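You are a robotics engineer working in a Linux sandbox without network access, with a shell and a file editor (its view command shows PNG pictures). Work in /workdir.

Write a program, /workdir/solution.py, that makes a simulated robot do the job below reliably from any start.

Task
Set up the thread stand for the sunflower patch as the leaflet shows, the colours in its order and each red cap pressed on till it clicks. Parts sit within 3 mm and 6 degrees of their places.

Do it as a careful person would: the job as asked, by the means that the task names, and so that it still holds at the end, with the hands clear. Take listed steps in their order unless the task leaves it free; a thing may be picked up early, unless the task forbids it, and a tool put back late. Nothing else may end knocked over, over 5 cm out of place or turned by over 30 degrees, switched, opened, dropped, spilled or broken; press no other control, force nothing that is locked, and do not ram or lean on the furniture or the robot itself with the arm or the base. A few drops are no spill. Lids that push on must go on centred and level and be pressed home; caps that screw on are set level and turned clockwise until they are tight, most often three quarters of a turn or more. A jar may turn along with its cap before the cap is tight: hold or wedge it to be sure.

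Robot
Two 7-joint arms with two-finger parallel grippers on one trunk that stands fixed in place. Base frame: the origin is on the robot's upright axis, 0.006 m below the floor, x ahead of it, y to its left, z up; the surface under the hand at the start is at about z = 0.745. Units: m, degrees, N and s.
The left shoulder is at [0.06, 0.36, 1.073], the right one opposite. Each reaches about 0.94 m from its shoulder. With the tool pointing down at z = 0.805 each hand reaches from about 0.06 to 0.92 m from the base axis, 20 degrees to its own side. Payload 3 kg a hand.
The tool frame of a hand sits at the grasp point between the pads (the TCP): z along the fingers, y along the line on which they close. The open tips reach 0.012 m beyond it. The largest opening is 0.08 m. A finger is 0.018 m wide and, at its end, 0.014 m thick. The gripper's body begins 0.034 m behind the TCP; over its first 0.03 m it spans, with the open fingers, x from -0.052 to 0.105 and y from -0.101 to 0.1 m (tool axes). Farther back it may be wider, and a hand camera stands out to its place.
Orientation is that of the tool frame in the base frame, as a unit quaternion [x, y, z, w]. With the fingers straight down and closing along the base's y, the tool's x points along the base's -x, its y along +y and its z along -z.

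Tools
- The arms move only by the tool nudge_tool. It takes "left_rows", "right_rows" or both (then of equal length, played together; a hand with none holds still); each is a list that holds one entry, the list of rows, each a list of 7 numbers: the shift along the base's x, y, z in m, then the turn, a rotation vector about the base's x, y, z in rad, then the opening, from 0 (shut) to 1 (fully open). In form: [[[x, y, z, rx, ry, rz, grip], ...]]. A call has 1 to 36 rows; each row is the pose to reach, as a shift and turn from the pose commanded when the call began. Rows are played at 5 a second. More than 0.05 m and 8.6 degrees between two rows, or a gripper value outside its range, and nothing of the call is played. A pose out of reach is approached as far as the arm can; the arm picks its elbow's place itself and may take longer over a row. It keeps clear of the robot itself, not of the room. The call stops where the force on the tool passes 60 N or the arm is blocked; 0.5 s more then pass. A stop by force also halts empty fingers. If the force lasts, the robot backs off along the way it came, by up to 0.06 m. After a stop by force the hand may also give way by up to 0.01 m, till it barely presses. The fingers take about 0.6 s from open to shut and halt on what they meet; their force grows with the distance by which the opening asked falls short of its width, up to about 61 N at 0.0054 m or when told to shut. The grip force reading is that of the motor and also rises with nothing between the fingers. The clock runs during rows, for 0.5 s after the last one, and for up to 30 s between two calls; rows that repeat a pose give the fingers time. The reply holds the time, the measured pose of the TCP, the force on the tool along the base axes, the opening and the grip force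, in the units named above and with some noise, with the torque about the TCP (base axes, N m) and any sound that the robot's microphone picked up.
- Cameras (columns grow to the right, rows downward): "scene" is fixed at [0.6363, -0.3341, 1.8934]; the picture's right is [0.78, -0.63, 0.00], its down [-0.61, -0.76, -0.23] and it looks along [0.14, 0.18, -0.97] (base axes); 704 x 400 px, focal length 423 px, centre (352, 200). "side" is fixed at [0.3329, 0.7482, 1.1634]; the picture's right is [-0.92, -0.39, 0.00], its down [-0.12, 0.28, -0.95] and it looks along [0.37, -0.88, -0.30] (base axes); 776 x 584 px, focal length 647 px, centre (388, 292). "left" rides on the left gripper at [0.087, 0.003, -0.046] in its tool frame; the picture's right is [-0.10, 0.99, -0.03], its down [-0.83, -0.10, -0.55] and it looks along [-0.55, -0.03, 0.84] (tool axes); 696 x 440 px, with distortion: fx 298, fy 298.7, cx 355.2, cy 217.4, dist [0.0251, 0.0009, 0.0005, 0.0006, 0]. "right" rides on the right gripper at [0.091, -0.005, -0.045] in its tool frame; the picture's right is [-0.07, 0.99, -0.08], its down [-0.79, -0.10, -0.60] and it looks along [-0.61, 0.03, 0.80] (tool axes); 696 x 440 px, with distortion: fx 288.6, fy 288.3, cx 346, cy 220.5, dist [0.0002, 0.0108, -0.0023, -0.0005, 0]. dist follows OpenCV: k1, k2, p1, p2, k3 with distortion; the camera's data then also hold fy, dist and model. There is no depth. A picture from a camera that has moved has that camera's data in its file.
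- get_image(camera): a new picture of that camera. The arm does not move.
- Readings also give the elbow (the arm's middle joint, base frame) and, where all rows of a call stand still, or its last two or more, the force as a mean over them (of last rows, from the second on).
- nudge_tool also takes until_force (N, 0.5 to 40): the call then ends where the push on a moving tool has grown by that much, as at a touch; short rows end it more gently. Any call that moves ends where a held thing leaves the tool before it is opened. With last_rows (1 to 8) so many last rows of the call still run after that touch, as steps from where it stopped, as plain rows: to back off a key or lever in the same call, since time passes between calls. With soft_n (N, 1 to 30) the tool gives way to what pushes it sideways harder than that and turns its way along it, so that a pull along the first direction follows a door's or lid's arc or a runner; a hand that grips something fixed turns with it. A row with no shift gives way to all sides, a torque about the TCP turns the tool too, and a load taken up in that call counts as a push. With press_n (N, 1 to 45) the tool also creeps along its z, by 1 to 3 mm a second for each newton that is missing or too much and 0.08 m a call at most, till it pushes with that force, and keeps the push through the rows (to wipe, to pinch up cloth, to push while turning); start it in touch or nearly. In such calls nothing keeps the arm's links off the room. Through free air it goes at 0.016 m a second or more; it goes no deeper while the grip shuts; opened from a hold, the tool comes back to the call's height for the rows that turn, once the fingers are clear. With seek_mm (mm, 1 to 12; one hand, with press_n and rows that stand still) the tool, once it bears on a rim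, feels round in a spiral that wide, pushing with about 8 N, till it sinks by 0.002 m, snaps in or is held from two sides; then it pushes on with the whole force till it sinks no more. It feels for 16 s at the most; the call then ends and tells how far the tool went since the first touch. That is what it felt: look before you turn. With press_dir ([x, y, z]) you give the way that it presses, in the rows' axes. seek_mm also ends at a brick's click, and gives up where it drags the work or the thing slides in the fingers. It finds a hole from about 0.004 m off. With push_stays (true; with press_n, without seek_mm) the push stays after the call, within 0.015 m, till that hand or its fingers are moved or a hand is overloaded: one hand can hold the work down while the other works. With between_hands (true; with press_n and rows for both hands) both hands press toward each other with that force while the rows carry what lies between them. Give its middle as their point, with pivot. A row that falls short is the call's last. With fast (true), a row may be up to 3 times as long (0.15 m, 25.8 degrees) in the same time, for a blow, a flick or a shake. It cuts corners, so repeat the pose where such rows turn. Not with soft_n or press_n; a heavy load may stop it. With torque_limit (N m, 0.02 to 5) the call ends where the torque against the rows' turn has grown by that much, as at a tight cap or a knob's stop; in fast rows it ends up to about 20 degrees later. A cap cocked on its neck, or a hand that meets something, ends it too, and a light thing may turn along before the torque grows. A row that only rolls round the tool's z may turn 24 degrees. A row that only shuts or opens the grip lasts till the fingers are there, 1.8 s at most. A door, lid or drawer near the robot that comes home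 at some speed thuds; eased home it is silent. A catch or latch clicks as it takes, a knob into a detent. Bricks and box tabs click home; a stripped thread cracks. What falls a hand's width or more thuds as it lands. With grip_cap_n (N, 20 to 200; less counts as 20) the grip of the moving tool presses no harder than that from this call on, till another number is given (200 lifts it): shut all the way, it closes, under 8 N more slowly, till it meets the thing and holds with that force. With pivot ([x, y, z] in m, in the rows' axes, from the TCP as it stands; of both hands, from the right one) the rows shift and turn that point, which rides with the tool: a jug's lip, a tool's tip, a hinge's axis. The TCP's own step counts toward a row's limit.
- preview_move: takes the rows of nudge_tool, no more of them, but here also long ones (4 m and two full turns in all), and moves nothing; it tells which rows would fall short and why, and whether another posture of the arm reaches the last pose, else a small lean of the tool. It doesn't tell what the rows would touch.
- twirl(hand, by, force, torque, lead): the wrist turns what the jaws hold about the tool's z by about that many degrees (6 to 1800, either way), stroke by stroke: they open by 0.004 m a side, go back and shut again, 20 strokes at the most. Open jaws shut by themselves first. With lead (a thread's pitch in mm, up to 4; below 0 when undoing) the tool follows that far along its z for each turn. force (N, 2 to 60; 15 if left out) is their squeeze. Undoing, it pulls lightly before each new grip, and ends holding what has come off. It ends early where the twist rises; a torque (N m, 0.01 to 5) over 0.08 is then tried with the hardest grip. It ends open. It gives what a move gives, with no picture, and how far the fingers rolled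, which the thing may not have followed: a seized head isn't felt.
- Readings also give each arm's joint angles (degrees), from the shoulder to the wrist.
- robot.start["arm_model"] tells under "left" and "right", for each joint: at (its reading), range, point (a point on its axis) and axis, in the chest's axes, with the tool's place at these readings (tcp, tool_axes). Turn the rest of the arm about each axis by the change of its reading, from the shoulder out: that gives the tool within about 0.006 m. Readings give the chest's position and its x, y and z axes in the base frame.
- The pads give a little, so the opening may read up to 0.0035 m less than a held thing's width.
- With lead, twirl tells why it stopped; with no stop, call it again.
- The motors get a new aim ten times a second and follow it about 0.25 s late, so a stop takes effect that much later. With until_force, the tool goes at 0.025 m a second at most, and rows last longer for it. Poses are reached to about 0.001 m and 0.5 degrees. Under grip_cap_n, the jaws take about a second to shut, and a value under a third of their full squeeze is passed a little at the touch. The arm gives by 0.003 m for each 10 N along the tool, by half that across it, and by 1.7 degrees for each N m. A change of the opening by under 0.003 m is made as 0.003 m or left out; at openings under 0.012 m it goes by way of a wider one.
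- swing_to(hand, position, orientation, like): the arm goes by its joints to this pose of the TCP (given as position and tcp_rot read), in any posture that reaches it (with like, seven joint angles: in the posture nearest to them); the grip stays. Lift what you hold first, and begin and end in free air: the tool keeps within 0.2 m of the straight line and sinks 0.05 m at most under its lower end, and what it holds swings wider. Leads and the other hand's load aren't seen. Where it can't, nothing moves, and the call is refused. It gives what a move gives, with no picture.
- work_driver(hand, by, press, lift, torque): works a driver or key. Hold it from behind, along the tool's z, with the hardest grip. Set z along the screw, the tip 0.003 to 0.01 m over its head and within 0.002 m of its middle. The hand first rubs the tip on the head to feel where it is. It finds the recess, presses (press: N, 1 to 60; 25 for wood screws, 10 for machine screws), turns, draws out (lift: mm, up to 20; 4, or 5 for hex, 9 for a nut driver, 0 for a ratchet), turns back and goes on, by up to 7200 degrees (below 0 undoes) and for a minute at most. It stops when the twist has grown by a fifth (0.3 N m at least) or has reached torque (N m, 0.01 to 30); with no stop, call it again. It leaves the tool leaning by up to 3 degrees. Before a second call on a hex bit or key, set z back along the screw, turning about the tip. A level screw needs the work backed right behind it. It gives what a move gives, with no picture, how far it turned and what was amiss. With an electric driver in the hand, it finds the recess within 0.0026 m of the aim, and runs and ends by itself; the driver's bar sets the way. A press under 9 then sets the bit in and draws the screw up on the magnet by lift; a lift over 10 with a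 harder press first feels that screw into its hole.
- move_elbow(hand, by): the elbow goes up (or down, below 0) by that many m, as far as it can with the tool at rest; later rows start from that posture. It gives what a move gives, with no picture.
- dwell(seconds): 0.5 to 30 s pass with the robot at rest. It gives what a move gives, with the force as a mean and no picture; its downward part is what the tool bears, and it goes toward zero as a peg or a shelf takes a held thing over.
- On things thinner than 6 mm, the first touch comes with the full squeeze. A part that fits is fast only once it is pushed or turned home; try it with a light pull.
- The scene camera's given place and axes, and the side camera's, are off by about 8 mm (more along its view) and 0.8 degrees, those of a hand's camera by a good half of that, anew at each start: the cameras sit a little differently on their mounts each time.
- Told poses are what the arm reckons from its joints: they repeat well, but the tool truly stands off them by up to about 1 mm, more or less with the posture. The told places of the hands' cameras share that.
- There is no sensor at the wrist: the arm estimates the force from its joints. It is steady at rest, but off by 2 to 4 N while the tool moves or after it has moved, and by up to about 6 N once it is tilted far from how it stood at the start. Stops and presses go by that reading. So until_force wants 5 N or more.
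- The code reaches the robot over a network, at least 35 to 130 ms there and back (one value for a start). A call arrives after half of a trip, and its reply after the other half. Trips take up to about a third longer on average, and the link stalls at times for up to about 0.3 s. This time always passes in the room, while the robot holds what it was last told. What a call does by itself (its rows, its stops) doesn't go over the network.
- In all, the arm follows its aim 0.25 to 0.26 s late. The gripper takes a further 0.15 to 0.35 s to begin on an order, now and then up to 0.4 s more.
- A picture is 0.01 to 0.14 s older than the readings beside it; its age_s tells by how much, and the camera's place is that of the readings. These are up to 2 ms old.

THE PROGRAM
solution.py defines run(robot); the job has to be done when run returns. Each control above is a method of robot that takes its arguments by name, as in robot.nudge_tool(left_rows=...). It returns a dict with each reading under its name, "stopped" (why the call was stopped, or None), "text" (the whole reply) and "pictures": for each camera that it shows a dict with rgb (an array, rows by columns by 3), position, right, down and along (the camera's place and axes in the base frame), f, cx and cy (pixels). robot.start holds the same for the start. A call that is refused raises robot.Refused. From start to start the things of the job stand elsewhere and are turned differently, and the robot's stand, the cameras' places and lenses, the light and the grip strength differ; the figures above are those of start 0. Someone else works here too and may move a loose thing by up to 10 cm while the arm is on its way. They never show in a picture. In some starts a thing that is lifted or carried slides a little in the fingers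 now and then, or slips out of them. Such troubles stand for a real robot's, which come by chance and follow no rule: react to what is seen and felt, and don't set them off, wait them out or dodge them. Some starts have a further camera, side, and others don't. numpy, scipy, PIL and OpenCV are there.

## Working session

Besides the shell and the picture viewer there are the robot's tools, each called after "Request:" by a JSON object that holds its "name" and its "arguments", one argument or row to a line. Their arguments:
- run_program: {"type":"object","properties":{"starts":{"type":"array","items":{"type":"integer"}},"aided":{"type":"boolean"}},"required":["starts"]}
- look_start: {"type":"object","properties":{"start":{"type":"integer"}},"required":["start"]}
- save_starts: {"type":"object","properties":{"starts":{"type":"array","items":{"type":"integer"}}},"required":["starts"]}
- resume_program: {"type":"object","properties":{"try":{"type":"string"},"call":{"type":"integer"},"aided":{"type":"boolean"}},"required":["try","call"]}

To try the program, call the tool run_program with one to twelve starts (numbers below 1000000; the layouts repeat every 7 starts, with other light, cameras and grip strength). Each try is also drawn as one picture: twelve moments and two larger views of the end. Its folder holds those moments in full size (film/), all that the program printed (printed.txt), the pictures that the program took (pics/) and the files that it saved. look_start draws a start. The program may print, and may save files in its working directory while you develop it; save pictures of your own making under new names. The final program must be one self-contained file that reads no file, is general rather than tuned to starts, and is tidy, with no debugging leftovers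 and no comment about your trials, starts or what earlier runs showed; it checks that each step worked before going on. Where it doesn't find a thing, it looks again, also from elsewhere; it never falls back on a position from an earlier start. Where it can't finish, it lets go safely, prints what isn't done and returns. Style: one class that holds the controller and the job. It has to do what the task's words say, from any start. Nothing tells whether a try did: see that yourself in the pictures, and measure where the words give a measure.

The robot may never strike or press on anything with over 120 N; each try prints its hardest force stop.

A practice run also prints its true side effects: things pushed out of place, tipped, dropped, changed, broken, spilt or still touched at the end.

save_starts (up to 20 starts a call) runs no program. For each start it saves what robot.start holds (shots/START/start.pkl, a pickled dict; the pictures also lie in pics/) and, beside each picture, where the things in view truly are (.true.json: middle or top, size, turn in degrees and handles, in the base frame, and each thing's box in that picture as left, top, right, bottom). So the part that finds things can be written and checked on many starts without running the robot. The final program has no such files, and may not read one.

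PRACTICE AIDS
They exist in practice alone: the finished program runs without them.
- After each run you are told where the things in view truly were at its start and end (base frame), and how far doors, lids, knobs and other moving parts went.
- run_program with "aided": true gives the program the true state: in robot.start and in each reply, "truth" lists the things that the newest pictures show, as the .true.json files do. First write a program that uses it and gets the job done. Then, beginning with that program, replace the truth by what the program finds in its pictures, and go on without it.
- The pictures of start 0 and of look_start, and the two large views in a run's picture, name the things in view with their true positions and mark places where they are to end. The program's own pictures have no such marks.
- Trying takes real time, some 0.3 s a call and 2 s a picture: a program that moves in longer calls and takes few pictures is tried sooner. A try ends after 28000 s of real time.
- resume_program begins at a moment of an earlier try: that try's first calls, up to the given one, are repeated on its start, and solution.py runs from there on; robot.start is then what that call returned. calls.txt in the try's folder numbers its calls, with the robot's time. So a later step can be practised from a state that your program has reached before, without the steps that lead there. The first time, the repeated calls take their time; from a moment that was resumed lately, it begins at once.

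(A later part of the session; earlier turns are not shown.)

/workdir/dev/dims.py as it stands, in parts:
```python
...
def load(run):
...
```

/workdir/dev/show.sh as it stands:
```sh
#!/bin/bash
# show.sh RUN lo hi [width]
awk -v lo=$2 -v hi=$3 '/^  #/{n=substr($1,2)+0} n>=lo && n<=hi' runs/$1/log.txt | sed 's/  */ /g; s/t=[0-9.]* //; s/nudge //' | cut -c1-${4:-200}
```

Request:
{"name": "run_program", "arguments": {
  "starts": [25,27,28,30,31,32,33,34,35,36,37,38]
}}

```text
start 25: the program ran to its end; ended at 612 s after 263 calls; force stops 0; side effects: none; picture: runs/015_start25/film.png
truly, at the start (base frame, m): thread stand base middle [0.77, -0.036, 0.797], turned -87.0 degrees; reel seat middle [0.686, -0.215, 0.754], turned -117.0 degrees; yellow embroidery reel middle [0.867, 0.214, 0.778], turned -89.0 degrees; reel seat middle [0.579, -0.348, 0.754], turned -86.0 degrees; blue embroidery reel middle [0.677, 0.1, 0.778], turned -111.0 degrees; reel seat middle [0.614, -0.284, 0.754], turned -82.0 degrees; brown embroidery reel middle [0.787, 0.228, 0.778], turned -147.0 degrees; reel seat middle [0.643, -0.431, 0.754], turned -117.0 degrees; green embroidery reel middle [0.676, 0.202, 0.778], turned -115.0 degrees; guide mast middle [0.925, -0.332, 0.832], turned -145.0 degrees; guide mast middle [0.897, -0.382, 0.832], turned 105.0 degrees; thread guide bar middle [0.62, -0.091, 0.754], turned -79.0 degrees; reel cap middle [0.812, -0.262, 0.754], turned -136.0 degrees; reel cap middle [0.74, -0.255, 0.754], turned -67.0 degrees; reel cap middle [0.802, -0.407, 0.754], turned -120.0 degrees; reel cap middle [0.801, -0.469, 0.754], turned -90.0 degrees
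truly, at the end (base frame, m): thread stand base middle [0.77, -0.036, 0.797], turned -87.0 degrees; reel seat middle [0.744, 0.05, 0.771], turned -105.0 degrees; yellow embroidery reel middle [0.744, 0.05, 0.806], turned -130.0 degrees; reel seat middle [0.749, -0.066, 0.771], turned -31.0 degrees; blue embroidery reel middle [0.746, -0.007, 0.806], turned -72.0 degrees; reel seat middle [0.747, -0.008, 0.771], turned -53.0 degrees; brown embroidery reel middle [0.75, -0.066, 0.806], turned -138.0 degrees; reel seat middle [0.752, -0.124, 0.771], turned -63.0 degrees; green embroidery reel middle [0.753, -0.124, 0.806], turned -157.0 degrees; guide mast middle [0.8, 0.055, 0.841], turned -102.0 degrees; guide mast middle [0.808, -0.123, 0.841], turned 116.0 degrees; thread guide bar middle [0.804, -0.035, 0.908], turned 92.0 degrees; reel cap middle [0.747, -0.008, 0.843], turned -141.0 degrees; reel cap middle [0.744, 0.05, 0.843], turned -74.0 degrees; reel cap middle [0.75, -0.066, 0.843], turned -94.0 degrees; reel cap middle [0.752, -0.124, 0.843], turned -60.0 degrees
The thread stand is set up: yellow, blue, brown, green

start 27: the program ran to its end; ended at 640 s after 278 calls; force stops 0; side effects: none; picture: runs/015_start27/film.png
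truly, at the start (base frame, m): thread stand base middle [0.757, -0.036, 0.797], turned -105.0 degrees; reel seat middle [0.578, -0.272, 0.754], turned -94.0 degrees; yellow embroidery reel middle [0.937, 0.215, 0.778], turned -133.0 degrees; reel seat middle [0.569, -0.397, 0.754], turned -87.0 degrees; blue embroidery reel middle [0.849, 0.136, 0.778], turned -90.0 degrees; reel seat middle [0.688, -0.28, 0.754], turned -98.0 degrees; brown embroidery reel middle [0.617, 0.24, 0.778], turned -93.0 degrees; reel seat middle [0.636, -0.403, 0.754], turned -86.0 degrees; green embroidery reel middle [0.76, 0.216, 0.778], turned -117.0 degrees; guide mast middle [0.857, -0.256, 0.831], turned -146.0 degrees; guide mast middle [0.862, -0.313, 0.831], turned -177.0 degrees; thread guide bar middle [0.588, -0.081, 0.755], turned -99.0 degrees; reel cap middle [0.682, -0.21, 0.755], turned -121.0 degrees; reel cap middle [0.736, -0.215, 0.755], turned -143.0 degrees; reel cap middle [0.751, -0.36, 0.755], turned -130.0 degrees; reel cap middle [0.861, -0.38, 0.755], turned -93.0 degrees
truly, at the end (base frame, m): thread stand base middle [0.757, -0.036, 0.797], turned -105.0 degrees; reel seat middle [0.759, 0.053, 0.771], turned -83.0 degrees; yellow embroidery reel middle [0.759, 0.052, 0.806], turned -160.0 degrees; reel seat middle [0.729, -0.058, 0.771], turned -56.0 degrees; blue embroidery reel middle [0.744, -0.003, 0.806], turned -64.0 degrees; reel seat middle [0.745, -0.002, 0.771], turned -53.0 degrees; brown embroidery reel middle [0.728, -0.058, 0.806], turned -64.0 degrees; reel seat middle [0.714, -0.113, 0.771], turned -34.0 degrees; green embroidery reel middle [0.714, -0.113, 0.806], turned -104.0 degrees; guide mast middle [0.813, 0.04, 0.84],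 turned -120.0 degrees; guide mast middle [0.766, -0.129, 0.84], turned -161.0 degrees; thread guide bar middle [0.789, -0.045, 0.905], turned -106.0 degrees; reel cap middle [0.759, 0.053, 0.842], turned -119.0 degrees; reel cap middle [0.744, -0.003, 0.842], turned -71.0 degrees; reel cap middle [0.729, -0.058, 0.842], turned 159.0 degrees; reel cap middle [0.714, -0.113, 0.842], turned -145.0 degrees
The thread stand is set up: yellow, blue, brown, green

start 28: the program ran to its end; ended at 753 s after 326 calls; force stops 0; side effects: none; picture: runs/015_start28/film.png
truly, at the start (base frame, m): thread stand base middle [0.8, -0.06, 0.794], turned -123.0 degrees; reel seat middle [0.691, -0.264, 0.751], turned -146.0 degrees; brown embroidery reel middle [0.704, 0.26, 0.775], turned -133.0 degrees; reel seat middle [0.525, -0.393, 0.751], turned -112.0 degrees; yellow embroidery reel middle [0.897, 0.197, 0.775], turned -112.0 degrees; reel seat middle [0.585, -0.316, 0.751], turned -66.0 degrees; green embroidery reel middle [0.627, 0.025, 0.775], turned -105.0 degrees; reel seat middle [0.647, -0.369, 0.751], turned -87.0 degrees; blue embroidery reel middle [0.828, 0.132, 0.775], turned -98.0 degrees; guide mast middle [0.897, -0.375, 0.828], turned 45.0 degrees; guide mast middle [0.849, -0.408, 0.828], turned -57.0 degrees; thread guide bar middle [0.606, -0.115, 0.752], turned -126.0 degrees; reel cap middle [0.797, -0.26, 0.752], turned -107.0 degrees; reel cap middle [0.773, -0.302, 0.752], turned -133.0 degrees; reel cap middle [0.733, -0.396, 0.752], turned -105.0 degrees; reel cap middle [0.729, -0.488, 0.752], turned -87.0 degrees
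truly, at the end (base frame, m): thread stand base middle [0.8, -0.06, 0.794], turned -123.0 degrees; reel seat middle [0.83, 0.024, 0.768], turned -111.0 degrees; brown embroidery reel middle [0.83, 0.024, 0.803], turned -166.0 degrees; reel seat middle [0.737, -0.121, 0.768], turned -55.0 degrees; yellow embroidery reel middle [0.799, -0.024, 0.803], turned -108.0 degrees; reel seat middle [0.799, -0.024, 0.768], turned -24.0 degrees; green embroidery reel middle [0.768, -0.072, 0.803], turned -79.0 degrees; reel seat middle [0.768, -0.073, 0.768], turned -48.0 degrees; blue embroidery reel middle [0.736, -0.121, 0.803], turned -72.0 degrees; guide mast middle [0.877, -0.004, 0.837], turned 111.0 degrees; guide mast middle [0.782, -0.152, 0.837], turned -39.0 degrees; thread guide bar middle [0.83, -0.078, 0.903], turned -123.0 degrees; reel cap middle [0.829, 0.024, 0.839], turned -107.0 degrees; reel cap middle [0.798, -0.024, 0.839], turned -153.0 degrees; reel cap middle [0.767, -0.073, 0.839], turned -84.0 degrees; reel cap middle [0.736, -0.121, 0.839], turned -85.0 degrees
The thread stand is set up: brown, yellow, green, blue

start 30: the program ran to its end; ended at 664 s after 196 calls; force stops 0; side effects: none; picture: runs/015_start30/film.png
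truly, at the start (base frame, m): thread stand base middle [0.782, -0.092, 0.787], turned -131.0 degrees; reel seat middle [0.56, -0.301, 0.743], turned -121.0 degrees; green embroidery reel middle [0.735, 0.116, 0.768], turned -63.0 degrees; reel seat middle [0.585, -0.384, 0.743], turned -112.0 degrees; brown embroidery reel middle [0.784, 0.249, 0.768], turned -90.0 degrees; reel seat middle [0.687, -0.334, 0.743], turned -87.0 degrees; blue embroidery reel middle [0.879, 0.091, 0.768], turned -92.0 degrees; reel seat middle [0.651, -0.442, 0.743], turned -101.0 degrees; yellow embroidery reel middle [0.924, 0.198, 0.768], turned -88.0 degrees; guide mast middle [0.848, -0.41, 0.822], turned 52.0 degrees; guide mast middle [0.847, -0.47, 0.822], turned 9.0 degrees; thread guide bar middle [0.624, -0.133, 0.744], turned -122.0 degrees; reel cap middle [0.839, -0.294, 0.744], turned -53.0 degrees; reel cap middle [0.76, -0.267, 0.744], turned -75.0 degrees; reel cap middle [0.634, -0.308, 0.744], turned -99.0 degrees; reel cap middle [0.715, -0.491, 0.744], turned -54.0 degrees
truly, at the end (base frame, m): thread stand base middle [0.782, -0.091, 0.787], turned -131.0 degrees; reel seat middle [0.815, -0.057, 0.761], turned -178.0 degrees; green embroidery reel middle [0.735, 0.116, 0.768], turned -63.0 degrees; reel seat middle [0.785, -0.055, 0.77], turned -47.0 degrees; brown embroidery reel middle [0.784, 0.249, 0.768], turned -90.0 degrees; reel seat middle [0.824, -0.011, 0.761], turned -46.0 degrees; blue embroidery reel middle [0.879, 0.091, 0.768], turned -92.0 degrees; reel seat middle [0.785, -0.055, 0.781], turned -52.0 degrees; yellow embroidery reel middle [0.924, 0.198, 0.768], turned -88.0 degrees; guide mast middle [0.848, -0.41, 0.822], turned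 52.0 degrees; guide mast middle [0.847, -0.47, 0.822], turned 9.0 degrees; thread guide bar middle [0.624, -0.133, 0.744], turned -122.0 degrees; reel cap middle [0.839, -0.294, 0.744], turned -53.0 degrees; reel cap middle [0.76, -0.267, 0.744], turned -75.0 degrees; reel cap middle [0.634, -0.308, 0.744], turned -99.0 degrees; reel cap middle [0.715, -0.491, 0.744], turned -54.0 degrees
Stopped: a seat was lost and not found again
Not done: the steps for seat, reel, cap, mast, bar

start 31: the program ran to its end; ended at 651 s after 277 calls; force stops 0; side effects: none; picture: runs/015_start31/film.png
truly, at the start (base frame, m): thread stand base middle [0.808, -0.103, 0.786], turned -73.0 degrees; reel seat middle [0.538, -0.237, 0.741], turned -120.0 degrees; brown embroidery reel middle [0.646, 0.163, 0.767], turned -115.0 degrees; reel seat middle [0.538, -0.351, 0.741], turned -104.0 degrees; yellow embroidery reel middle [0.785, 0.186, 0.767], turned -57.0 degrees; reel seat middle [0.621, -0.356, 0.741], turned -90.0 degrees; blue embroidery reel middle [0.702, 0.121, 0.767], turned -134.0 degrees; reel seat middle [0.584, -0.428, 0.741], turned -93.0 degrees; green embroidery reel middle [0.615, 0.069, 0.767], turned -86.0 degrees; guide mast middle [0.866, -0.357, 0.822], turned -177.0 degrees; guide mast middle [0.883, -0.415, 0.822], turned 35.0 degrees; thread guide bar middle [0.652, -0.134, 0.742], turned -104.0 degrees; reel cap middle [0.741, -0.314, 0.742], turned -135.0 degrees; reel cap middle [0.687, -0.37, 0.742], turned -91.0 degrees; reel cap middle [0.695, -0.43, 0.742], turned -115.0 degrees; reel cap middle [0.724, -0.524, 0.742], turned -51.0 degrees
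truly, at the end (base frame, m): thread stand base middle [0.808, -0.103, 0.786], turned -73.0 degrees; reel seat middle [0.761, -0.023, 0.759], turned -115.0 degrees; brown embroidery reel middle [0.761, -0.023, 0.796], turned -71.0 degrees; reel seat middle [0.778, -0.08, 0.759], turned -68.0 degrees; yellow embroidery reel middle [0.778, -0.081, 0.796], turned -119.0 degrees; reel seat middle [0.796, -0.137, 0.759], turned -26.0 degrees; blue embroidery reel middle [0.796, -0.138, 0.796], turned 176.0 degrees; reel seat middle [0.813, -0.195, 0.759], turned -57.0 degrees; green embroidery reel middle [0.813, -0.194, 0.796], turned -139.0 degrees; guide mast middle [0.816, -0.004, 0.832], turned -152.0 degrees; guide mast middle [0.869, -0.18, 0.832], turned 51.0 degrees; thread guide bar middle [0.843, -0.092, 0.9], turned -73.0 degrees; reel cap middle [0.761, -0.023, 0.834], turned -102.0 degrees; reel cap middle [0.778, -0.08, 0.834], turned -33.0 degrees; reel cap middle [0.795, -0.137, 0.834], turned -57.0 degrees; reel cap middle [0.813, -0.195, 0.834], turned -27.0 degrees
The thread stand is set up: brown, yellow, blue, green

start 32: the program ran to its end; ended at 598 s after 250 calls; force stops 0; side effects: none; picture: runs/015_start32/film.png
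truly, at the start (base frame, m): thread stand base middle [0.77, -0.036, 0.797], turned -87.0 degrees; reel seat middle [0.686, -0.215, 0.754], turned -117.0 degrees; yellow embroidery reel middle [0.867, 0.213, 0.778], turned -89.0 degrees; reel seat middle [0.579, -0.349, 0.754], turned -86.0 degrees; blue embroidery reel middle [0.677, 0.099, 0.778], turned -111.0 degrees; reel seat middle [0.614, -0.284, 0.754], turned -82.0 degrees; brown embroidery reel middle [0.787, 0.227, 0.778], turned -147.0 degrees; reel seat middle [0.643, -0.431, 0.754], turned -117.0 degrees; green embroidery reel middle [0.676, 0.202, 0.778], turned -115.0 degrees; guide mast middle [0.925, -0.332, 0.832], turned -145.0 degrees; guide mast middle [0.897, -0.383, 0.832], turned 105.0 degrees; thread guide bar middle [0.62, -0.091, 0.754], turned -79.0 degrees; reel cap middle [0.812, -0.262, 0.754], turned -136.0 degrees; reel cap middle [0.74, -0.256, 0.754], turned -67.0 degrees; reel cap middle [0.802, -0.407, 0.754], turned -120.0 degrees; reel cap middle [0.801, -0.469, 0.754], turned -90.0 degrees
truly, at the end (base frame, m): thread stand base middle [0.77, -0.036, 0.797], turned -87.0 degrees; reel seat middle [0.745, 0.05, 0.771], turned -101.0 degrees; yellow embroidery reel middle [0.745, 0.05, 0.806], turned -140.0 degrees; reel seat middle [0.749, -0.066, 0.771], turned -31.0 degrees; blue embroidery reel middle [0.747, -0.009, 0.806], turned -71.0 degrees; reel seat middle [0.747, -0.007, 0.771], turned -45.0 degrees; brown embroidery reel middle [0.75, -0.066, 0.806], turned -140.0 degrees; reel seat middle [0.752, -0.124, 0.771], turned -62.0 degrees; green embroidery reel middle [0.753, -0.125, 0.806], turned -154.0 degrees; guide mast middle [0.801, 0.055, 0.841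], turned -104.0 degrees; guide mast middle [0.809, -0.123, 0.841], turned 116.0 degrees; thread guide bar middle [0.805, -0.034, 0.908], turned 93.0 degrees; reel cap middle [0.747, -0.008, 0.843], turned -140.0 degrees; reel cap middle [0.744, 0.05, 0.843], turned -71.0 degrees; reel cap middle [0.75, -0.066, 0.843], turned -92.0 degrees; reel cap middle [0.752, -0.124, 0.843], turned -55.0 degrees
The thread stand is set up: yellow, blue, brown, green

start 33: the program ran to its end; ended at 586 s after 259 calls; force stops 0; side effects: none; picture: runs/015_start33/film.png
truly, at the start (base frame, m): thread stand base middle [0.775, -0.109, 0.779], turned -103.0 degrees; reel seat middle [0.559, -0.302, 0.737], turned -107.0 degrees; brown embroidery reel middle [0.7, 0.214, 0.761], turned -75.0 degrees; reel seat middle [0.551, -0.415, 0.737], turned -101.0 degrees; yellow embroidery reel middle [0.826, 0.227, 0.761], turned -105.0 degrees; reel seat middle [0.633, -0.295, 0.737], turned -86.0 degrees; green embroidery reel middle [0.608, 0.067, 0.761], turned -75.0 degrees; reel seat middle [0.651, -0.402, 0.737], turned -109.0 degrees; blue embroidery reel middle [0.771, 0.077, 0.761], turned -74.0 degrees; guide mast middle [0.835, -0.383, 0.812], turned -90.0 degrees; guide mast middle [0.815, -0.436, 0.812], turned 15.0 degrees; thread guide bar middle [0.591, -0.126, 0.738], turned -101.0 degrees; reel cap middle [0.718, -0.282, 0.738], turned -73.0 degrees; reel cap middle [0.717, -0.338, 0.738], turned -77.0 degrees; reel cap middle [0.725, -0.41, 0.738], turned -127.0 degrees; reel cap middle [0.725, -0.502, 0.738], turned -122.0 degrees
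truly, at the end (base frame, m): thread stand base middle [0.775, -0.109, 0.779], turned -103.0 degrees; reel seat middle [0.762, -0.077, 0.754], turned -76.0 degrees; brown embroidery reel middle [0.775, -0.021, 0.788], turned -105.0 degrees; reel seat middle [0.736, -0.186, 0.754], turned -31.0 degrees; yellow embroidery reel middle [0.762, -0.077, 0.788], turned -137.0 degrees; reel seat middle [0.775, -0.022, 0.754], turned -80.0 degrees; green embroidery reel middle [0.749, -0.132, 0.788], turned -160.0 degrees; reel seat middle [0.749, -0.132, 0.754], turned -84.0 degrees; blue embroidery reel middle [0.736, -0.186, 0.788], turned -36.0 degrees; guide mast middle [0.828, -0.032, 0.822], turned -33.0 degrees; guide mast middle [0.788, -0.201, 0.822], turned 41.0 degrees; thread guide bar middle [0.809, -0.117, 0.886], turned -103.0 degrees; reel cap middle [0.775, -0.022, 0.824], turned -95.0 degrees; reel cap middle [0.762, -0.077, 0.824], turned -66.0 degrees; reel cap middle [0.749, -0.132, 0.824], turned -91.0 degrees; reel cap middle [0.736, -0.187, 0.824], turned -107.0 degrees
The thread stand is set up: brown, yellow, green, blue

start 34: the program ran to its end; ended at 1655 s after 453 calls; force stops 0; side effects: stand reel brown on the floor; pressed on fair room entry with the arm or base; picture: runs/015_start34/film.png
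truly, at the start (base frame, m): thread stand base middle [0.757, -0.036, 0.797], turned -105.0 degrees; reel seat middle [0.578, -0.272, 0.754], turned -94.0 degrees; yellow embroidery reel middle [0.937, 0.215, 0.778], turned -133.0 degrees; reel seat middle [0.569, -0.397, 0.754], turned -87.0 degrees; blue embroidery reel middle [0.849, 0.136, 0.778], turned -90.0 degrees; reel seat middle [0.688, -0.28, 0.754], turned -98.0 degrees; brown embroidery reel middle [0.617, 0.24, 0.778], turned -93.0 degrees; reel seat middle [0.636, -0.403, 0.754], turned -86.0 degrees; green embroidery reel middle [0.76, 0.216, 0.778], turned -117.0 degrees; guide mast middle [0.857, -0.256, 0.831], turned -146.0 degrees; guide mast middle [0.862, -0.313, 0.831], turned -177.0 degrees; thread guide bar middle [0.588, -0.081, 0.755], turned -99.0 degrees; reel cap middle [0.682, -0.21, 0.755], turned -121.0 degrees; reel cap middle [0.736, -0.215, 0.755], turned -143.0 degrees; reel cap middle [0.751, -0.36, 0.755], turned -130.0 degrees; reel cap middle [0.861, -0.38, 0.755], turned -93.0 degrees
truly, at the end (base frame, m): thread stand base middle [0.756, -0.036, 0.797], turned -105.0 degrees; reel seat middle [0.759, 0.052, 0.771], turned -80.0 degrees; yellow embroidery reel middle [0.758, 0.052, 0.806], turned -159.0 degrees; reel seat middle [0.729, -0.058, 0.771], turned -50.0 degrees; blue embroidery reel middle [0.743, -0.003, 0.806], turned -63.0 degrees; reel seat middle [0.743, -0.002, 0.771], turned -56.0 degrees; brown embroidery reel middle [0.189, 0.296, 0.027], turned 102.0 degrees; reel seat middle [0.714, -0.113, 0.771], turned -90.0 degrees; green embroidery reel middle [0.76, 0.216, 0.778], turned -117.0 degrees; guide mast middle [0.857, -0.256, 0.831],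 turned -146.0 degrees; guide mast middle [0.862, -0.313, 0.831], turned -177.0 degrees; thread guide bar middle [0.588, -0.081, 0.755], turned -99.0 degrees; reel cap middle [0.682, -0.21, 0.755], turned -121.0 degrees; reel cap middle [0.736, -0.215, 0.755], turned -143.0 degrees; reel cap middle [0.751, -0.36, 0.755], turned -130.0 degrees; reel cap middle [0.861, -0.38, 0.755], turned -93.0 degrees
Stopped: a reel was lost and not found again
Not done: the steps for reel, cap, mast, bar

start 35: the program ran to its end; ended at 649 s after 279 calls; force stops 0; side effects: none; picture: runs/015_start35/film.png
truly, at the start (base frame, m): thread stand base middle [0.8, -0.06, 0.794], turned -123.0 degrees; reel seat middle [0.691, -0.264, 0.751], turned -146.0 degrees; brown embroidery reel middle [0.704, 0.26, 0.775], turned -133.0 degrees; reel seat middle [0.525, -0.393, 0.751], turned -112.0 degrees; yellow embroidery reel middle [0.897, 0.197, 0.775], turned -112.0 degrees; reel seat middle [0.585, -0.316, 0.751], turned -66.0 degrees; green embroidery reel middle [0.627, 0.025, 0.775], turned -105.0 degrees; reel seat middle [0.647, -0.369, 0.751], turned -87.0 degrees; blue embroidery reel middle [0.828, 0.132, 0.775], turned -98.0 degrees; guide mast middle [0.897, -0.375, 0.828], turned 45.0 degrees; guide mast middle [0.849, -0.408, 0.828], turned -57.0 degrees; thread guide bar middle [0.606, -0.115, 0.752], turned -126.0 degrees; reel cap middle [0.797, -0.26, 0.752], turned -107.0 degrees; reel cap middle [0.773, -0.302, 0.752], turned -133.0 degrees; reel cap middle [0.733, -0.396, 0.752], turned -105.0 degrees; reel cap middle [0.729, -0.488, 0.752], turned -87.0 degrees
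truly, at the end (base frame, m): thread stand base middle [0.801, -0.06, 0.794], turned -123.0 degrees; reel seat middle [0.83, 0.023, 0.768], turned 166.0 degrees; brown embroidery reel middle [0.83, 0.024, 0.803], turned -171.0 degrees; reel seat middle [0.737, -0.122, 0.768], turned -51.0 degrees; yellow embroidery reel middle [0.799, -0.024, 0.803], turned -114.0 degrees; reel seat middle [0.798, -0.025, 0.768], turned -27.0 degrees; green embroidery reel middle [0.767, -0.073, 0.803], turned -78.0 degrees; reel seat middle [0.767, -0.073, 0.768], turned -48.0 degrees; blue embroidery reel middle [0.737, -0.122, 0.803], turned -69.0 degrees; guide mast middle [0.877, -0.005, 0.837], turned 112.0 degrees; guide mast middle [0.782, -0.153, 0.837], turned -39.0 degrees; thread guide bar middle [0.829, -0.079, 0.903], turned -123.0 degrees; reel cap middle [0.83, 0.024, 0.839], turned -26.0 degrees; reel cap middle [0.798, -0.025, 0.839], turned -153.0 degrees; reel cap middle [0.767, -0.073, 0.839], turned -112.0 degrees; reel cap middle [0.736, -0.121, 0.839], turned -83.0 degrees
The thread stand is set up: brown, yellow, green, blue

start 36: the program ran to its end; ended at 681 s after 290 calls; force stops 0; side effects: none; picture: runs/015_start36/film.png
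truly, at the start (base frame, m): thread stand base middle [0.768, 0.183, 0.78], turned -90.0 degrees; reel seat middle [0.584, 0.03, 0.736], turned -120.0 degrees; brown embroidery reel middle [0.716, 0.482, 0.761], turned -110.0 degrees; reel seat middle [0.626, -0.179, 0.736], turned -88.0 degrees; yellow embroidery reel middle [0.829, 0.418, 0.761], turned -65.0 degrees; reel seat middle [0.625, -0.058, 0.736], turned -65.0 degrees; green embroidery reel middle [0.594, 0.378, 0.761], turned -111.0 degrees; reel seat middle [0.72, -0.228, 0.736], turned -108.0 degrees; blue embroidery reel middle [0.717, 0.367, 0.761], turned -78.0 degrees; guide mast middle [0.856, -0.101, 0.814], turned 22.0 degrees; guide mast middle [0.876, -0.156, 0.814], turned 102.0 degrees; thread guide bar middle [0.59, 0.205, 0.737], turned -85.0 degrees; reel cap middle [0.737, -0.048, 0.737], turned -125.0 degrees; reel cap middle [0.742, 0.005, 0.737], turned -75.0 degrees; reel cap middle [0.796, -0.058, 0.737], turned -36.0 degrees; reel cap middle [0.785, -0.192, 0.737], turned -71.0 degrees
truly, at the end (base frame, m): thread stand base middle [0.768, 0.183, 0.78], turned -90.0 degrees; reel seat middle [0.747, 0.27, 0.754], turned -131.0 degrees; brown embroidery reel middle [0.747, 0.27, 0.789], turned -154.0 degrees; reel seat middle [0.747, 0.154, 0.754], turned -66.0 degrees; yellow embroidery reel middle [0.747, 0.212, 0.789], turned -34.0 degrees; reel seat middle [0.747, 0.212, 0.754], turned -45.0 degrees; green embroidery reel middle [0.747, 0.154, 0.789], turned -92.0 degrees; reel seat middle [0.746, 0.096, 0.754], turned -86.0 degrees; blue embroidery reel middle [0.747, 0.096, 0.789], turned -32.0 degrees; guide mast middle [0.803, 0.272, 0.824], turned 44.0 degrees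; guide mast middle [0.803, 0.094, 0.824], turned 122.0 degrees; thread guide bar middle [0.803, 0.182, 0.89], turned -90.0 degrees; reel cap middle [0.747, 0.212, 0.826], turned -126.0 degrees; reel cap middle [0.747, 0.27, 0.826], turned -114.0 degrees; reel cap middle [0.747, 0.154, 0.826], turned -36.0 degrees; reel cap middle [0.747, 0.096, 0.826], turned -58.0 degrees
The thread stand is set up: brown, yellow, green, blue

start 37: the program ran to its end; ended at 612 s after 276 calls; force stops 1, the hardest at 60 N; side effects: none; picture: runs/015_start37/film.png
truly, at the start (base frame, m): thread stand base middle [0.782, -0.091, 0.787], turned -131.0 degrees; reel seat middle [0.56, -0.301, 0.743], turned -121.0 degrees; green embroidery reel middle [0.735, 0.117, 0.768], turned -63.0 degrees; reel seat middle [0.585, -0.384, 0.743], turned -112.0 degrees; brown embroidery reel middle [0.784, 0.249, 0.768], turned -90.0 degrees; reel seat middle [0.687, -0.334, 0.743], turned -87.0 degrees; blue embroidery reel middle [0.878, 0.091, 0.768], turned -92.0 degrees; reel seat middle [0.651, -0.442, 0.743], turned -101.0 degrees; yellow embroidery reel middle [0.924, 0.198, 0.768], turned -88.0 degrees; guide mast middle [0.848, -0.41, 0.822], turned 52.0 degrees; guide mast middle [0.848, -0.469, 0.822], turned 9.0 degrees; thread guide bar middle [0.624, -0.133, 0.744], turned -122.0 degrees; reel cap middle [0.839, -0.294, 0.744], turned -53.0 degrees; reel cap middle [0.76, -0.267, 0.744], turned -75.0 degrees; reel cap middle [0.634, -0.307, 0.744], turned -99.0 degrees; reel cap middle [0.715, -0.491, 0.744], turned -54.0 degrees
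truly, at the end (base frame, m): thread stand base middle [0.783, -0.091, 0.787], turned -131.0 degrees; reel seat middle [0.825, -0.01, 0.761], turned -97.0 degrees; green embroidery reel middle [0.825, -0.01, 0.797], turned -96.0 degrees; reel seat middle [0.747, -0.1, 0.761], turned -49.0 degrees; brown embroidery reel middle [0.786, -0.054, 0.797], turned -120.0 degrees; reel seat middle [0.786, -0.055, 0.761], turned -60.0 degrees; blue embroidery reel middle [0.746, -0.099, 0.797], turned -114.0 degrees; reel seat middle [0.708, -0.144, 0.761], turned -39.0 degrees; yellow embroidery reel middle [0.708, -0.144, 0.797], turned -100.0 degrees; guide mast middle [0.869, -0.046, 0.832], turned 89.0 degrees; guide mast middle [0.75, -0.183, 0.832], turned 36.0 degrees; thread guide bar middle [0.81, -0.114, 0.9], turned -131.0 degrees; reel cap middle [0.786, -0.055, 0.834], turned -23.0 degrees; reel cap middle [0.825, -0.01, 0.834], turned -11.0 degrees; reel cap middle [0.747, -0.099, 0.834], turned -64.0 degrees; reel cap middle [0.708, -0.144, 0.834], turned -17.0 degrees
The thread stand is set up: green, brown, blue, yellow

start 38: the program ran to its end; ended at 624 s after 270 calls; force stops 0; side effects: none; picture: runs/015_start38/film.png
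truly, at the start (base frame, m): thread stand base middle [0.808, -0.103, 0.786], turned -73.0 degrees; reel seat middle [0.538, -0.237, 0.741], turned -120.0 degrees; brown embroidery reel middle [0.646, 0.162, 0.767], turned -115.0 degrees; reel seat middle [0.538, -0.352, 0.741], turned -104.0 degrees; yellow embroidery reel middle [0.785, 0.186, 0.767], turned -57.0 degrees; reel seat middle [0.621, -0.356, 0.741], turned -90.0 degrees; blue embroidery reel middle [0.702, 0.121, 0.767], turned -134.0 degrees; reel seat middle [0.583, -0.428, 0.741], turned -93.0 degrees; green embroidery reel middle [0.615, 0.069, 0.767], turned -86.0 degrees; guide mast middle [0.866, -0.358, 0.822], turned -177.0 degrees; guide mast middle [0.883, -0.415, 0.822], turned 35.0 degrees; thread guide bar middle [0.652, -0.134, 0.742], turned -104.0 degrees; reel cap middle [0.741, -0.315, 0.742], turned -135.0 degrees; reel cap middle [0.687, -0.371, 0.742], turned -91.0 degrees; reel cap middle [0.695, -0.43, 0.742], turned -115.0 degrees; reel cap middle [0.724, -0.524, 0.742], turned -51.0 degrees
truly, at the end (base frame, m): thread stand base middle [0.806, -0.103, 0.786], turned -73.0 degrees; reel seat middle [0.76, -0.024, 0.759], turned -104.0 degrees; brown embroidery reel middle [0.759, -0.024, 0.796], turned -136.0 degrees; reel seat middle [0.776, -0.081, 0.759], turned -62.0 degrees; yellow embroidery reel middle [0.776, -0.081, 0.796], turned -119.0 degrees; reel seat middle [0.794, -0.138, 0.759], turned -33.0 degrees; blue embroidery reel middle [0.794, -0.139, 0.796], turned -172.0 degrees; reel seat middle [0.812, -0.195, 0.759], turned -50.0 degrees; green embroidery reel middle [0.811, -0.195, 0.796], turned -136.0 degrees; guide mast middle [0.813, -0.005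, 0.832], turned -149.0 degrees; guide mast middle [0.868, -0.18, 0.832], turned 53.0 degrees; thread guide bar middle [0.841, -0.092, 0.9], turned -73.0 degrees; reel cap middle [0.759, -0.024, 0.834], turned -101.0 degrees; reel cap middle [0.777, -0.081, 0.834], turned -32.0 degrees; reel cap middle [0.794, -0.138, 0.834], turned -60.0 degrees; reel cap middle [0.812, -0.195, 0.834], turned -29.0 degrees
The thread stand is set up: brown, yellow, blue, green
```

```bash
cd /workdir && sed -i "s/if np.linalg.norm(v\[:3\])>3.5 or v\[-2\]<0.6/if np.linalg.norm(v[:3])>4.8 or v[-2]<0.5/; s/ or v\[-2\]<0.15: out/ or v[-2]<0.05: out/" dev/odd.py && python3 dev/odd.py runs/015_*
```

```text
== 015_start25 #37 meas seat d-2,1,-0 s0.01/1.0 | #44 found again seat [ 0.613 -0.285 0.747] [ 0.670 -0.307 0.747] 0.000 | #90 meas stand d-1,2,0 s0.88/1.0 | #134 meas stand d1,-3,1 s0.85/1.0 | #225 miss 20/21 | #226 sought -0.630 [ 1.949 -0.469] | #240 hold mast d2,-1,0 r-0,1,-0 s0.26>0.26 | #242 miss 20/21 | #243 sought -1.396 [ 2.663 -2.503]
== 015_start27 #171 stopped in row 15 (right hand): the held thing left the tool; the comm..commanded pose is now the measured one'] | #172 LOST cap [ 0.737 -0.162 0.905 -15.639 27.687 -0.052] | #179 found again cap [ 0.736 -0.161 0.748 ] [ 0.745 -0.180 0.748 ] 0.000
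== 015_start28 #126 hold reel d10,3,-7 r0,21,0 s-0.01>0.03 | #132 hold reel d-3,-1,2 r0,-8,0 s-0.01>0.04 | #140 miss 68/69 | #141 ['the left tool went since the first touch: [0.0031, -0.0007, -0.0007]'] | #141 sought 66.966 [ 4.120 -1.098] | #150 miss 68/69 | #151 ['the left tool went since the first touch: [0.004, -0.0038, -0.0006]'] | #151 sought 67.051 [ 4.264 -4.228] | #160 miss 67/69 | #161 ['the left tool went since the first touch: [0.0054, 0.0021, -0.0059]'] | #161 sought 61.229 [6.049 1.861] | #170 miss 67/69 | #171 sought -1.908 [ 0.998 -3.099] | #275 found again block [ 0.873 -0.392 0.744] [ 0.873 -0.391 0.745] 0.000
== 015_start30 #29 stopped in row 25 (left hand): the held thing left the tool; the comma..commanded pose is now the measured one'] | #30 LOST seat [ 0.825 -0.010 0.903 -11.327 27.895 0.094] | #39 found again seat [ 0.825 -0.010 0.737] [ 0.815 -0.057 0.755] 0.000 | #64 placed seat d-0,-0,9 s0.96/0.5 | #121 found again seat [ 0.786 -0.056 0.755] [ 0.786 -0.055 0.765] 0.000 | #134 placed seat d0,0,0 s0.00/0.0 | #134 plan seat r c3.8 h-40 p42 | #135 ['right hand out of reach, approached as far as the arm can: row 8 (ro..er); short by 0.005 m and 7.0 degrees)'] | #136 meas seat d-3,2,0 s0.54/0.4 | #141 ['right hand out of reach, approached as far as the arm can: row 8 (ro..er); short by 0.006 m and 6.0 degrees)'] | #147 ['right hand out of reach, approached as far as the arm can: row 4 (ro..er); short by 0.014 m and 7.0 degrees)'] | #155 stopped in row 19 (right hand): the arm was blocked (forearm on someth..commanded pose is now the measured one'] | #156 ['the right forearm leant on something, up to 16 N'] | #158 ['the right forearm leant on something, up to 29 N'] | #159 ['the right forearm leant on something, up to 13 N']
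== 015_start31 #111 meas stand d-3,-0,-0 s0.61/0.2 | #195 grip cap 0 | #203 found again cap [ 0.725 -0.523 0.735] [ 0.812 -0.507 0.735] 0.000 | #257 plan bar r c4.7 h-104 p10 | #270 miss 5/16 | #271 ['the right tool went since the first touch: [-0.0016, -0.0016, -0.0036]'] | #271 sought 1.233 [-1.541 -1.470]
== 015_start32 #213 miss 21/21 | #214 sought 0.150 [-1.93 -0.700]
== 015_start33 #86 hold reel d1,-0,2 r-0,-1,-0 s0.10>0.10 | #93 meas reel d-2,1,0 s0.64/0.8 | #118 meas reel d-2,-2,0 s0.99/1.0
== 015_start34 #67 stopped in row 4 (right hand): the held thing left the tool; the comma..commanded pose is now the measured one'] | #68 LOST seat [ 0.636 -0.402 0.878 -43.421 27.680 -0.066] | #75 found again seat [ 0.636 -0.402 0.749] [ 0.635 -0.401 0.749] 0.000 | #81 stopped in row 12 (right hand): the held thing left the tool; the comm..commanded pose is now the measured one'] | #82 LOST seat [ 0.677 -0.28 0.906 -22.118 28.192 -0.033] | #89 found again seat [ 0.677 -0.28 0.749] [ 0.738 -0.324 0.749] 0.000 | #115 hold reel d0,0,-0 r-0,0,-0 s0.03>0.03 | #141 stopped in row 4 (left hand): the held thing left the tool; the comman..commanded pose is now the measured one'] | #142 ['heard: thud, thud'] | #142 LOST reel [ 0.616 0.240 0.811 4.223 19.949 0.188] | #202 found again reel [0.617 0.240 0.749] [0.836 0.319 0.749] 0.000 | #226 found again reel [0.836 0.319 0.749] [0.836 0.319 0.749] 0.000 | #286 found again reel [0.836 0.319 0.749] [0.836 0.319 0.749] 0.000 | #296 found again reel [0.836 0.319 0.749] [0.759 0.215 0.749] 0.000 | #312 stopped in row 17 (right hand): the arm was blocked; the commanded pos..commanded pose is now the measured one'] | #315 stopped in row 4 (right hand): the arm was blocked; the commanded pose..commanded pose is now the measured one'] | #318 stopped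 in row 3 (right hand): the arm was blocked; the commanded pose..commanded pose is now the measured one'] | #319 ['the right forearm leant on something, up to 13 N'] | #321 ['the right forearm leant on something, up to 16 N'] | #323 ['the right forearm leant on something, up to 24 N'] | #325 ['the right forearm leant on something, up to 14 N'] | #327 ['the right forearm leant on something, up to 14 N'] | #329 ['the right forearm leant on something, up to 17 N'] | #331 ['the right forearm leant on something, up to 20 N'] | #333 ['the right forearm leant on something, up to 27 N'] | #334 found again reel [0.759 0.215 0.749] [0.835 0.319 0.749] 0.000 | #335 ['the right forearm leant on something, up to 21 N'] | #337 ['the right forearm leant on something, up to 27 N'] | #339 ['the right forearm leant on something, up to 19 N'] | #340 ['the right forearm leant on something, up to 15 N'] | #342 ['the right forearm leant on something, up to 19 N'] | #343 found again reel [0.835 0.319 0.749] [0.759 0.215 0.749] 0.000 | ... | #417 ['the right forearm leant on something, up to 8 N'] | #419 stopped in row 3 (right hand): the arm was blocked; the commanded pose..commanded pose is now the measured one'] | #420 ['the right forearm leant on something, up to 23 N'] | #422 stopped in row 3 (right hand): the arm was blocked; the commanded pose..commanded pose is now the measured one'] | #425 stopped in row 4 (right hand): the arm was blocked (forearm on somethi..commanded pose is now the measured one'] | #426 ['the right forearm leant on something, up to 55 N'] | #428 ['the right forearm leant on something, up to 49 N'] | #429 ['the right forearm leant on something, up to 49 N'] | #449 stopped in row 7 (right hand): the arm was blocked; the commanded pose..commanded pose is now the measured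 one'] | #453 stopped in row 13 (right hand): the arm was blocked (forearm on someth..commanded pose is now the measured one']
== 015_start35 #30 stopped in row 7 (right hand): the held thing left the tool; the comma..commanded pose is now the measured one'] | #31 LOST seat [ 0.694 -0.255 0.904 -17.192 27.985 0.015 ] | #38 found again seat [ 0.695 -0.255 0.747] [ 0.662 -0.297 0.747] 0.000
== 015_start36 #77 meas reel d-1,-3,0 s0.62/0.1 | #214 plan mast r c0.5 h0 p35 STOP | #226 hold mast d2,-0,0 r0,1,0 s0.23>0.23 | #228 miss 21/21 | #229 sought -0.698 [ 0.009 -3.022] | #244 hold mast d-2,-0,-0 r0,-1,0 s0.25>0.25 | #246 miss 20/21 | #247 sought -0.902 [-2.041 1.680] | #264 miss 21/21 | #265 sought -0.105 [ 1.121 -1.439]
== 015_start37 #25 meas stand d3,-1,0 s0.00/0.0 | #62 meas seat d-2,-1,-0 s0.05/1.0 | #68 found again seat [ 0.651 -0.442 0.737] [ 0.567 -0.474 0.737] 0.000 | #83 meas cap d3,-1,-0 s0.63/1.0 | #141 meas cap d-2,-2,-0 s0.63/1.0 | #159 stopped in row 6 (right hand): the force on the tool passed its limit ..commanded pose is now the measured one']
== 015_start38 #111 hold reel d3,-2,-8 r0,17,0 s-0.05>0.23 | #162 miss 9/10 | #163 sought 2.854 [-1.505 0.213] | #245 miss 21/22 | #246 sought -0.616 [1.862 3.005] | #251 plan bar r c4.6 h-104 p0
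```

```bash
cd /workdir && q(){ dev/show.sh $1 $2 $3 400 | grep ' n=' | grep " $4 " | sed -E 's/ n=.*-> / /; s/ F\[.* q/ q/; s/(\]) [^q].*(blocked|leant|reach).*/\1 \2/' ; }; q 015_start30 118 160 r; echo; q 015_start34 262 316 r; python3 - <<'E'
import pickle,numpy as np
d=pickle.load(open('/workdir/shots/0/start.pkl','rb')); print(d['arm_model']['right']['range'])
E
```

```text
 #123 r [0.6514, -0.4431, 0.8141] q[128, -40, -136, 121, -94, 34, -75] 
 #125 r [0.652, -0.4438, 0.7553] q[130, -48, -139, 116, -104, 36, -69] 
 #126 r [0.6517, -0.4436, 0.7554] q[130, -48, -139, 117, -104, 36, -69] 
 #127 r [0.6517, -0.4438, 0.775] q[128, -46, -137, 118, -101, 36, -71] 
 #128 r [0.7862, -0.0561, 0.8799] q[161, -66, -121, 82, -85, 46, -123] 
 #130 r [0.7861, -0.0558, 0.8772] q[161, -66, -121, 82, -85, 46, -123] 
 #131 r [0.7865, -0.0556, 0.8321] q[161, -72, -120, 80, -91, 45, -121] 
 #132 r [0.7864, -0.0556, 0.8319] q[161, -72, -120, 80, -91, 45, -121] 
 #133 r [0.7868, -0.0564, 0.8818] q[159, -68, -117, 82, -88, 49, -123] 
 #135 r [0.7969, -0.0543, 0.8694] q[163, -95, -89, 77, -133, 88, -90] reach
 #137 r [0.7065, -0.0664, 0.9463] q[138, -82, -92, 108, -112, 62, -125] 
 #139 r [0.7553, -0.1038, 0.9537] q[158, -82, -87, 69, -84, 95, 8] 
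 #141 r [0.75, -0.0629, 0.9528] q[163, -80, -90, 65, -81, 93, 57] reach
 #143 r [0.8395, -0.2444, 0.9462] q[142, -80, -100, 66, -46, 64, 118] 
 #145 r [0.8374, -0.2191, 0.9533] q[163, -82, -89, 43, -85, 95, -11] 
 #147 r [0.836, -0.1921, 0.9505] q[164, -82, -89, 46, -85, 93, 4] reach
 #149 r [0.6024, -0.1875, 0.9604] q[132, -79, -85, 103, -65, 100, 57] 
 #151 r [0.5876, -0.2261, 0.9541] q[118, -80, -82, 120, -78, 91, 0] 
 #153 r [0.5574, -0.1308, 0.9532] q[129, -43, -98, 122, -50, 61, 118] 
 #155 r [0.4632, -0.3596, 1.0085] q[84, -68, -69, 141, -61, 91, -9] blocked
 #159 r [0.7598, 0.0503, 0.9858] q[46, 49, -26, 64, 26, 56, -21] leant

 #263 r [0.7635, -0.1534, 0.9553] q[-25, 45, 56, 97, -84, 52, -91] 
 #265 r [0.8071, -0.2365, 0.9633] q[-31, 55, 57, 78, -38, 58, -34] 
 #267 r [0.8151, -0.0954, 0.9629] q[6, 54, 27, 57, -38, 68, 76] 
 #269 r [0.6196, -0.1401, 0.9793] q[-22, 34, 53, 97, -25, 78, 17] 
 #271 r [0.5368, -0.2376, 0.9633] q[-87, 23, 97, 143, -23, 31, -32] 
 #273 r [0.5448, -0.0962, 0.9634] q[-21, 12, 54, 127, -34, 46, 95] 
 #275 r [0.7632, -0.4842, 0.9555] q[-63, 46, 60, 105, -86, 35, -115] 
 #277 r [0.8071, -0.5675, 0.9629] q[-50, 62, 57, 63, -36, 70, -63] 
 #279 r [0.8145, -0.4264, 0.9634] q[-29, 42, 34, 82, -39, 53, 57] 
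 #281 r [0.6198, -0.4705, 0.9798] q[-58, 27, 55, 106, -28, 74, -10] 
 #283 r [0.5371, -0.5677, 0.9631] q[-108, 27, 83, 131, -17, 44, -74] 
 #285 r [0.5452, -0.4259, 0.9628] q[-133, 7, 125, 145, -29, 29, 56] 
 #287 r [0.4497, -0.4802, 1.0498] q[-128, 53, 121, 146, -55, 74, -94] 
 #302 r [0.6965, 0.1482, 0.9636] q[13, 57, 42, 62, -33, 58, -9] 
 #304 r [0.4498, -0.4799, 1.0492] q[-127, 53, 121, 146, -55, 74, -94] 
 #308 r [0.7642, 0.1496, 0.9564] q[16, 68, 51, 50, -81, 59, -112] 
 #310 r [0.7806, 0.0576, 0.9325] q[-7, 68, 59, 68, -49, 42, -14] 
 #312 r [0.4695, -0.4232, 1.0379] q[-114, 55, 116, 143, -55, 77, -81] blocked
 #315 r [0.4625, -0.4452, 1.0423] q[-119, 54, 119, 144, -55, 76, -86] blocked
[[-164.0, 164.0], [-99.0, 99.0], [-164.0, 164.0], [6.0, 174.0], [-164.0, 164.0], [-33.0, 179.0], [-209.0, 119.0]]
```

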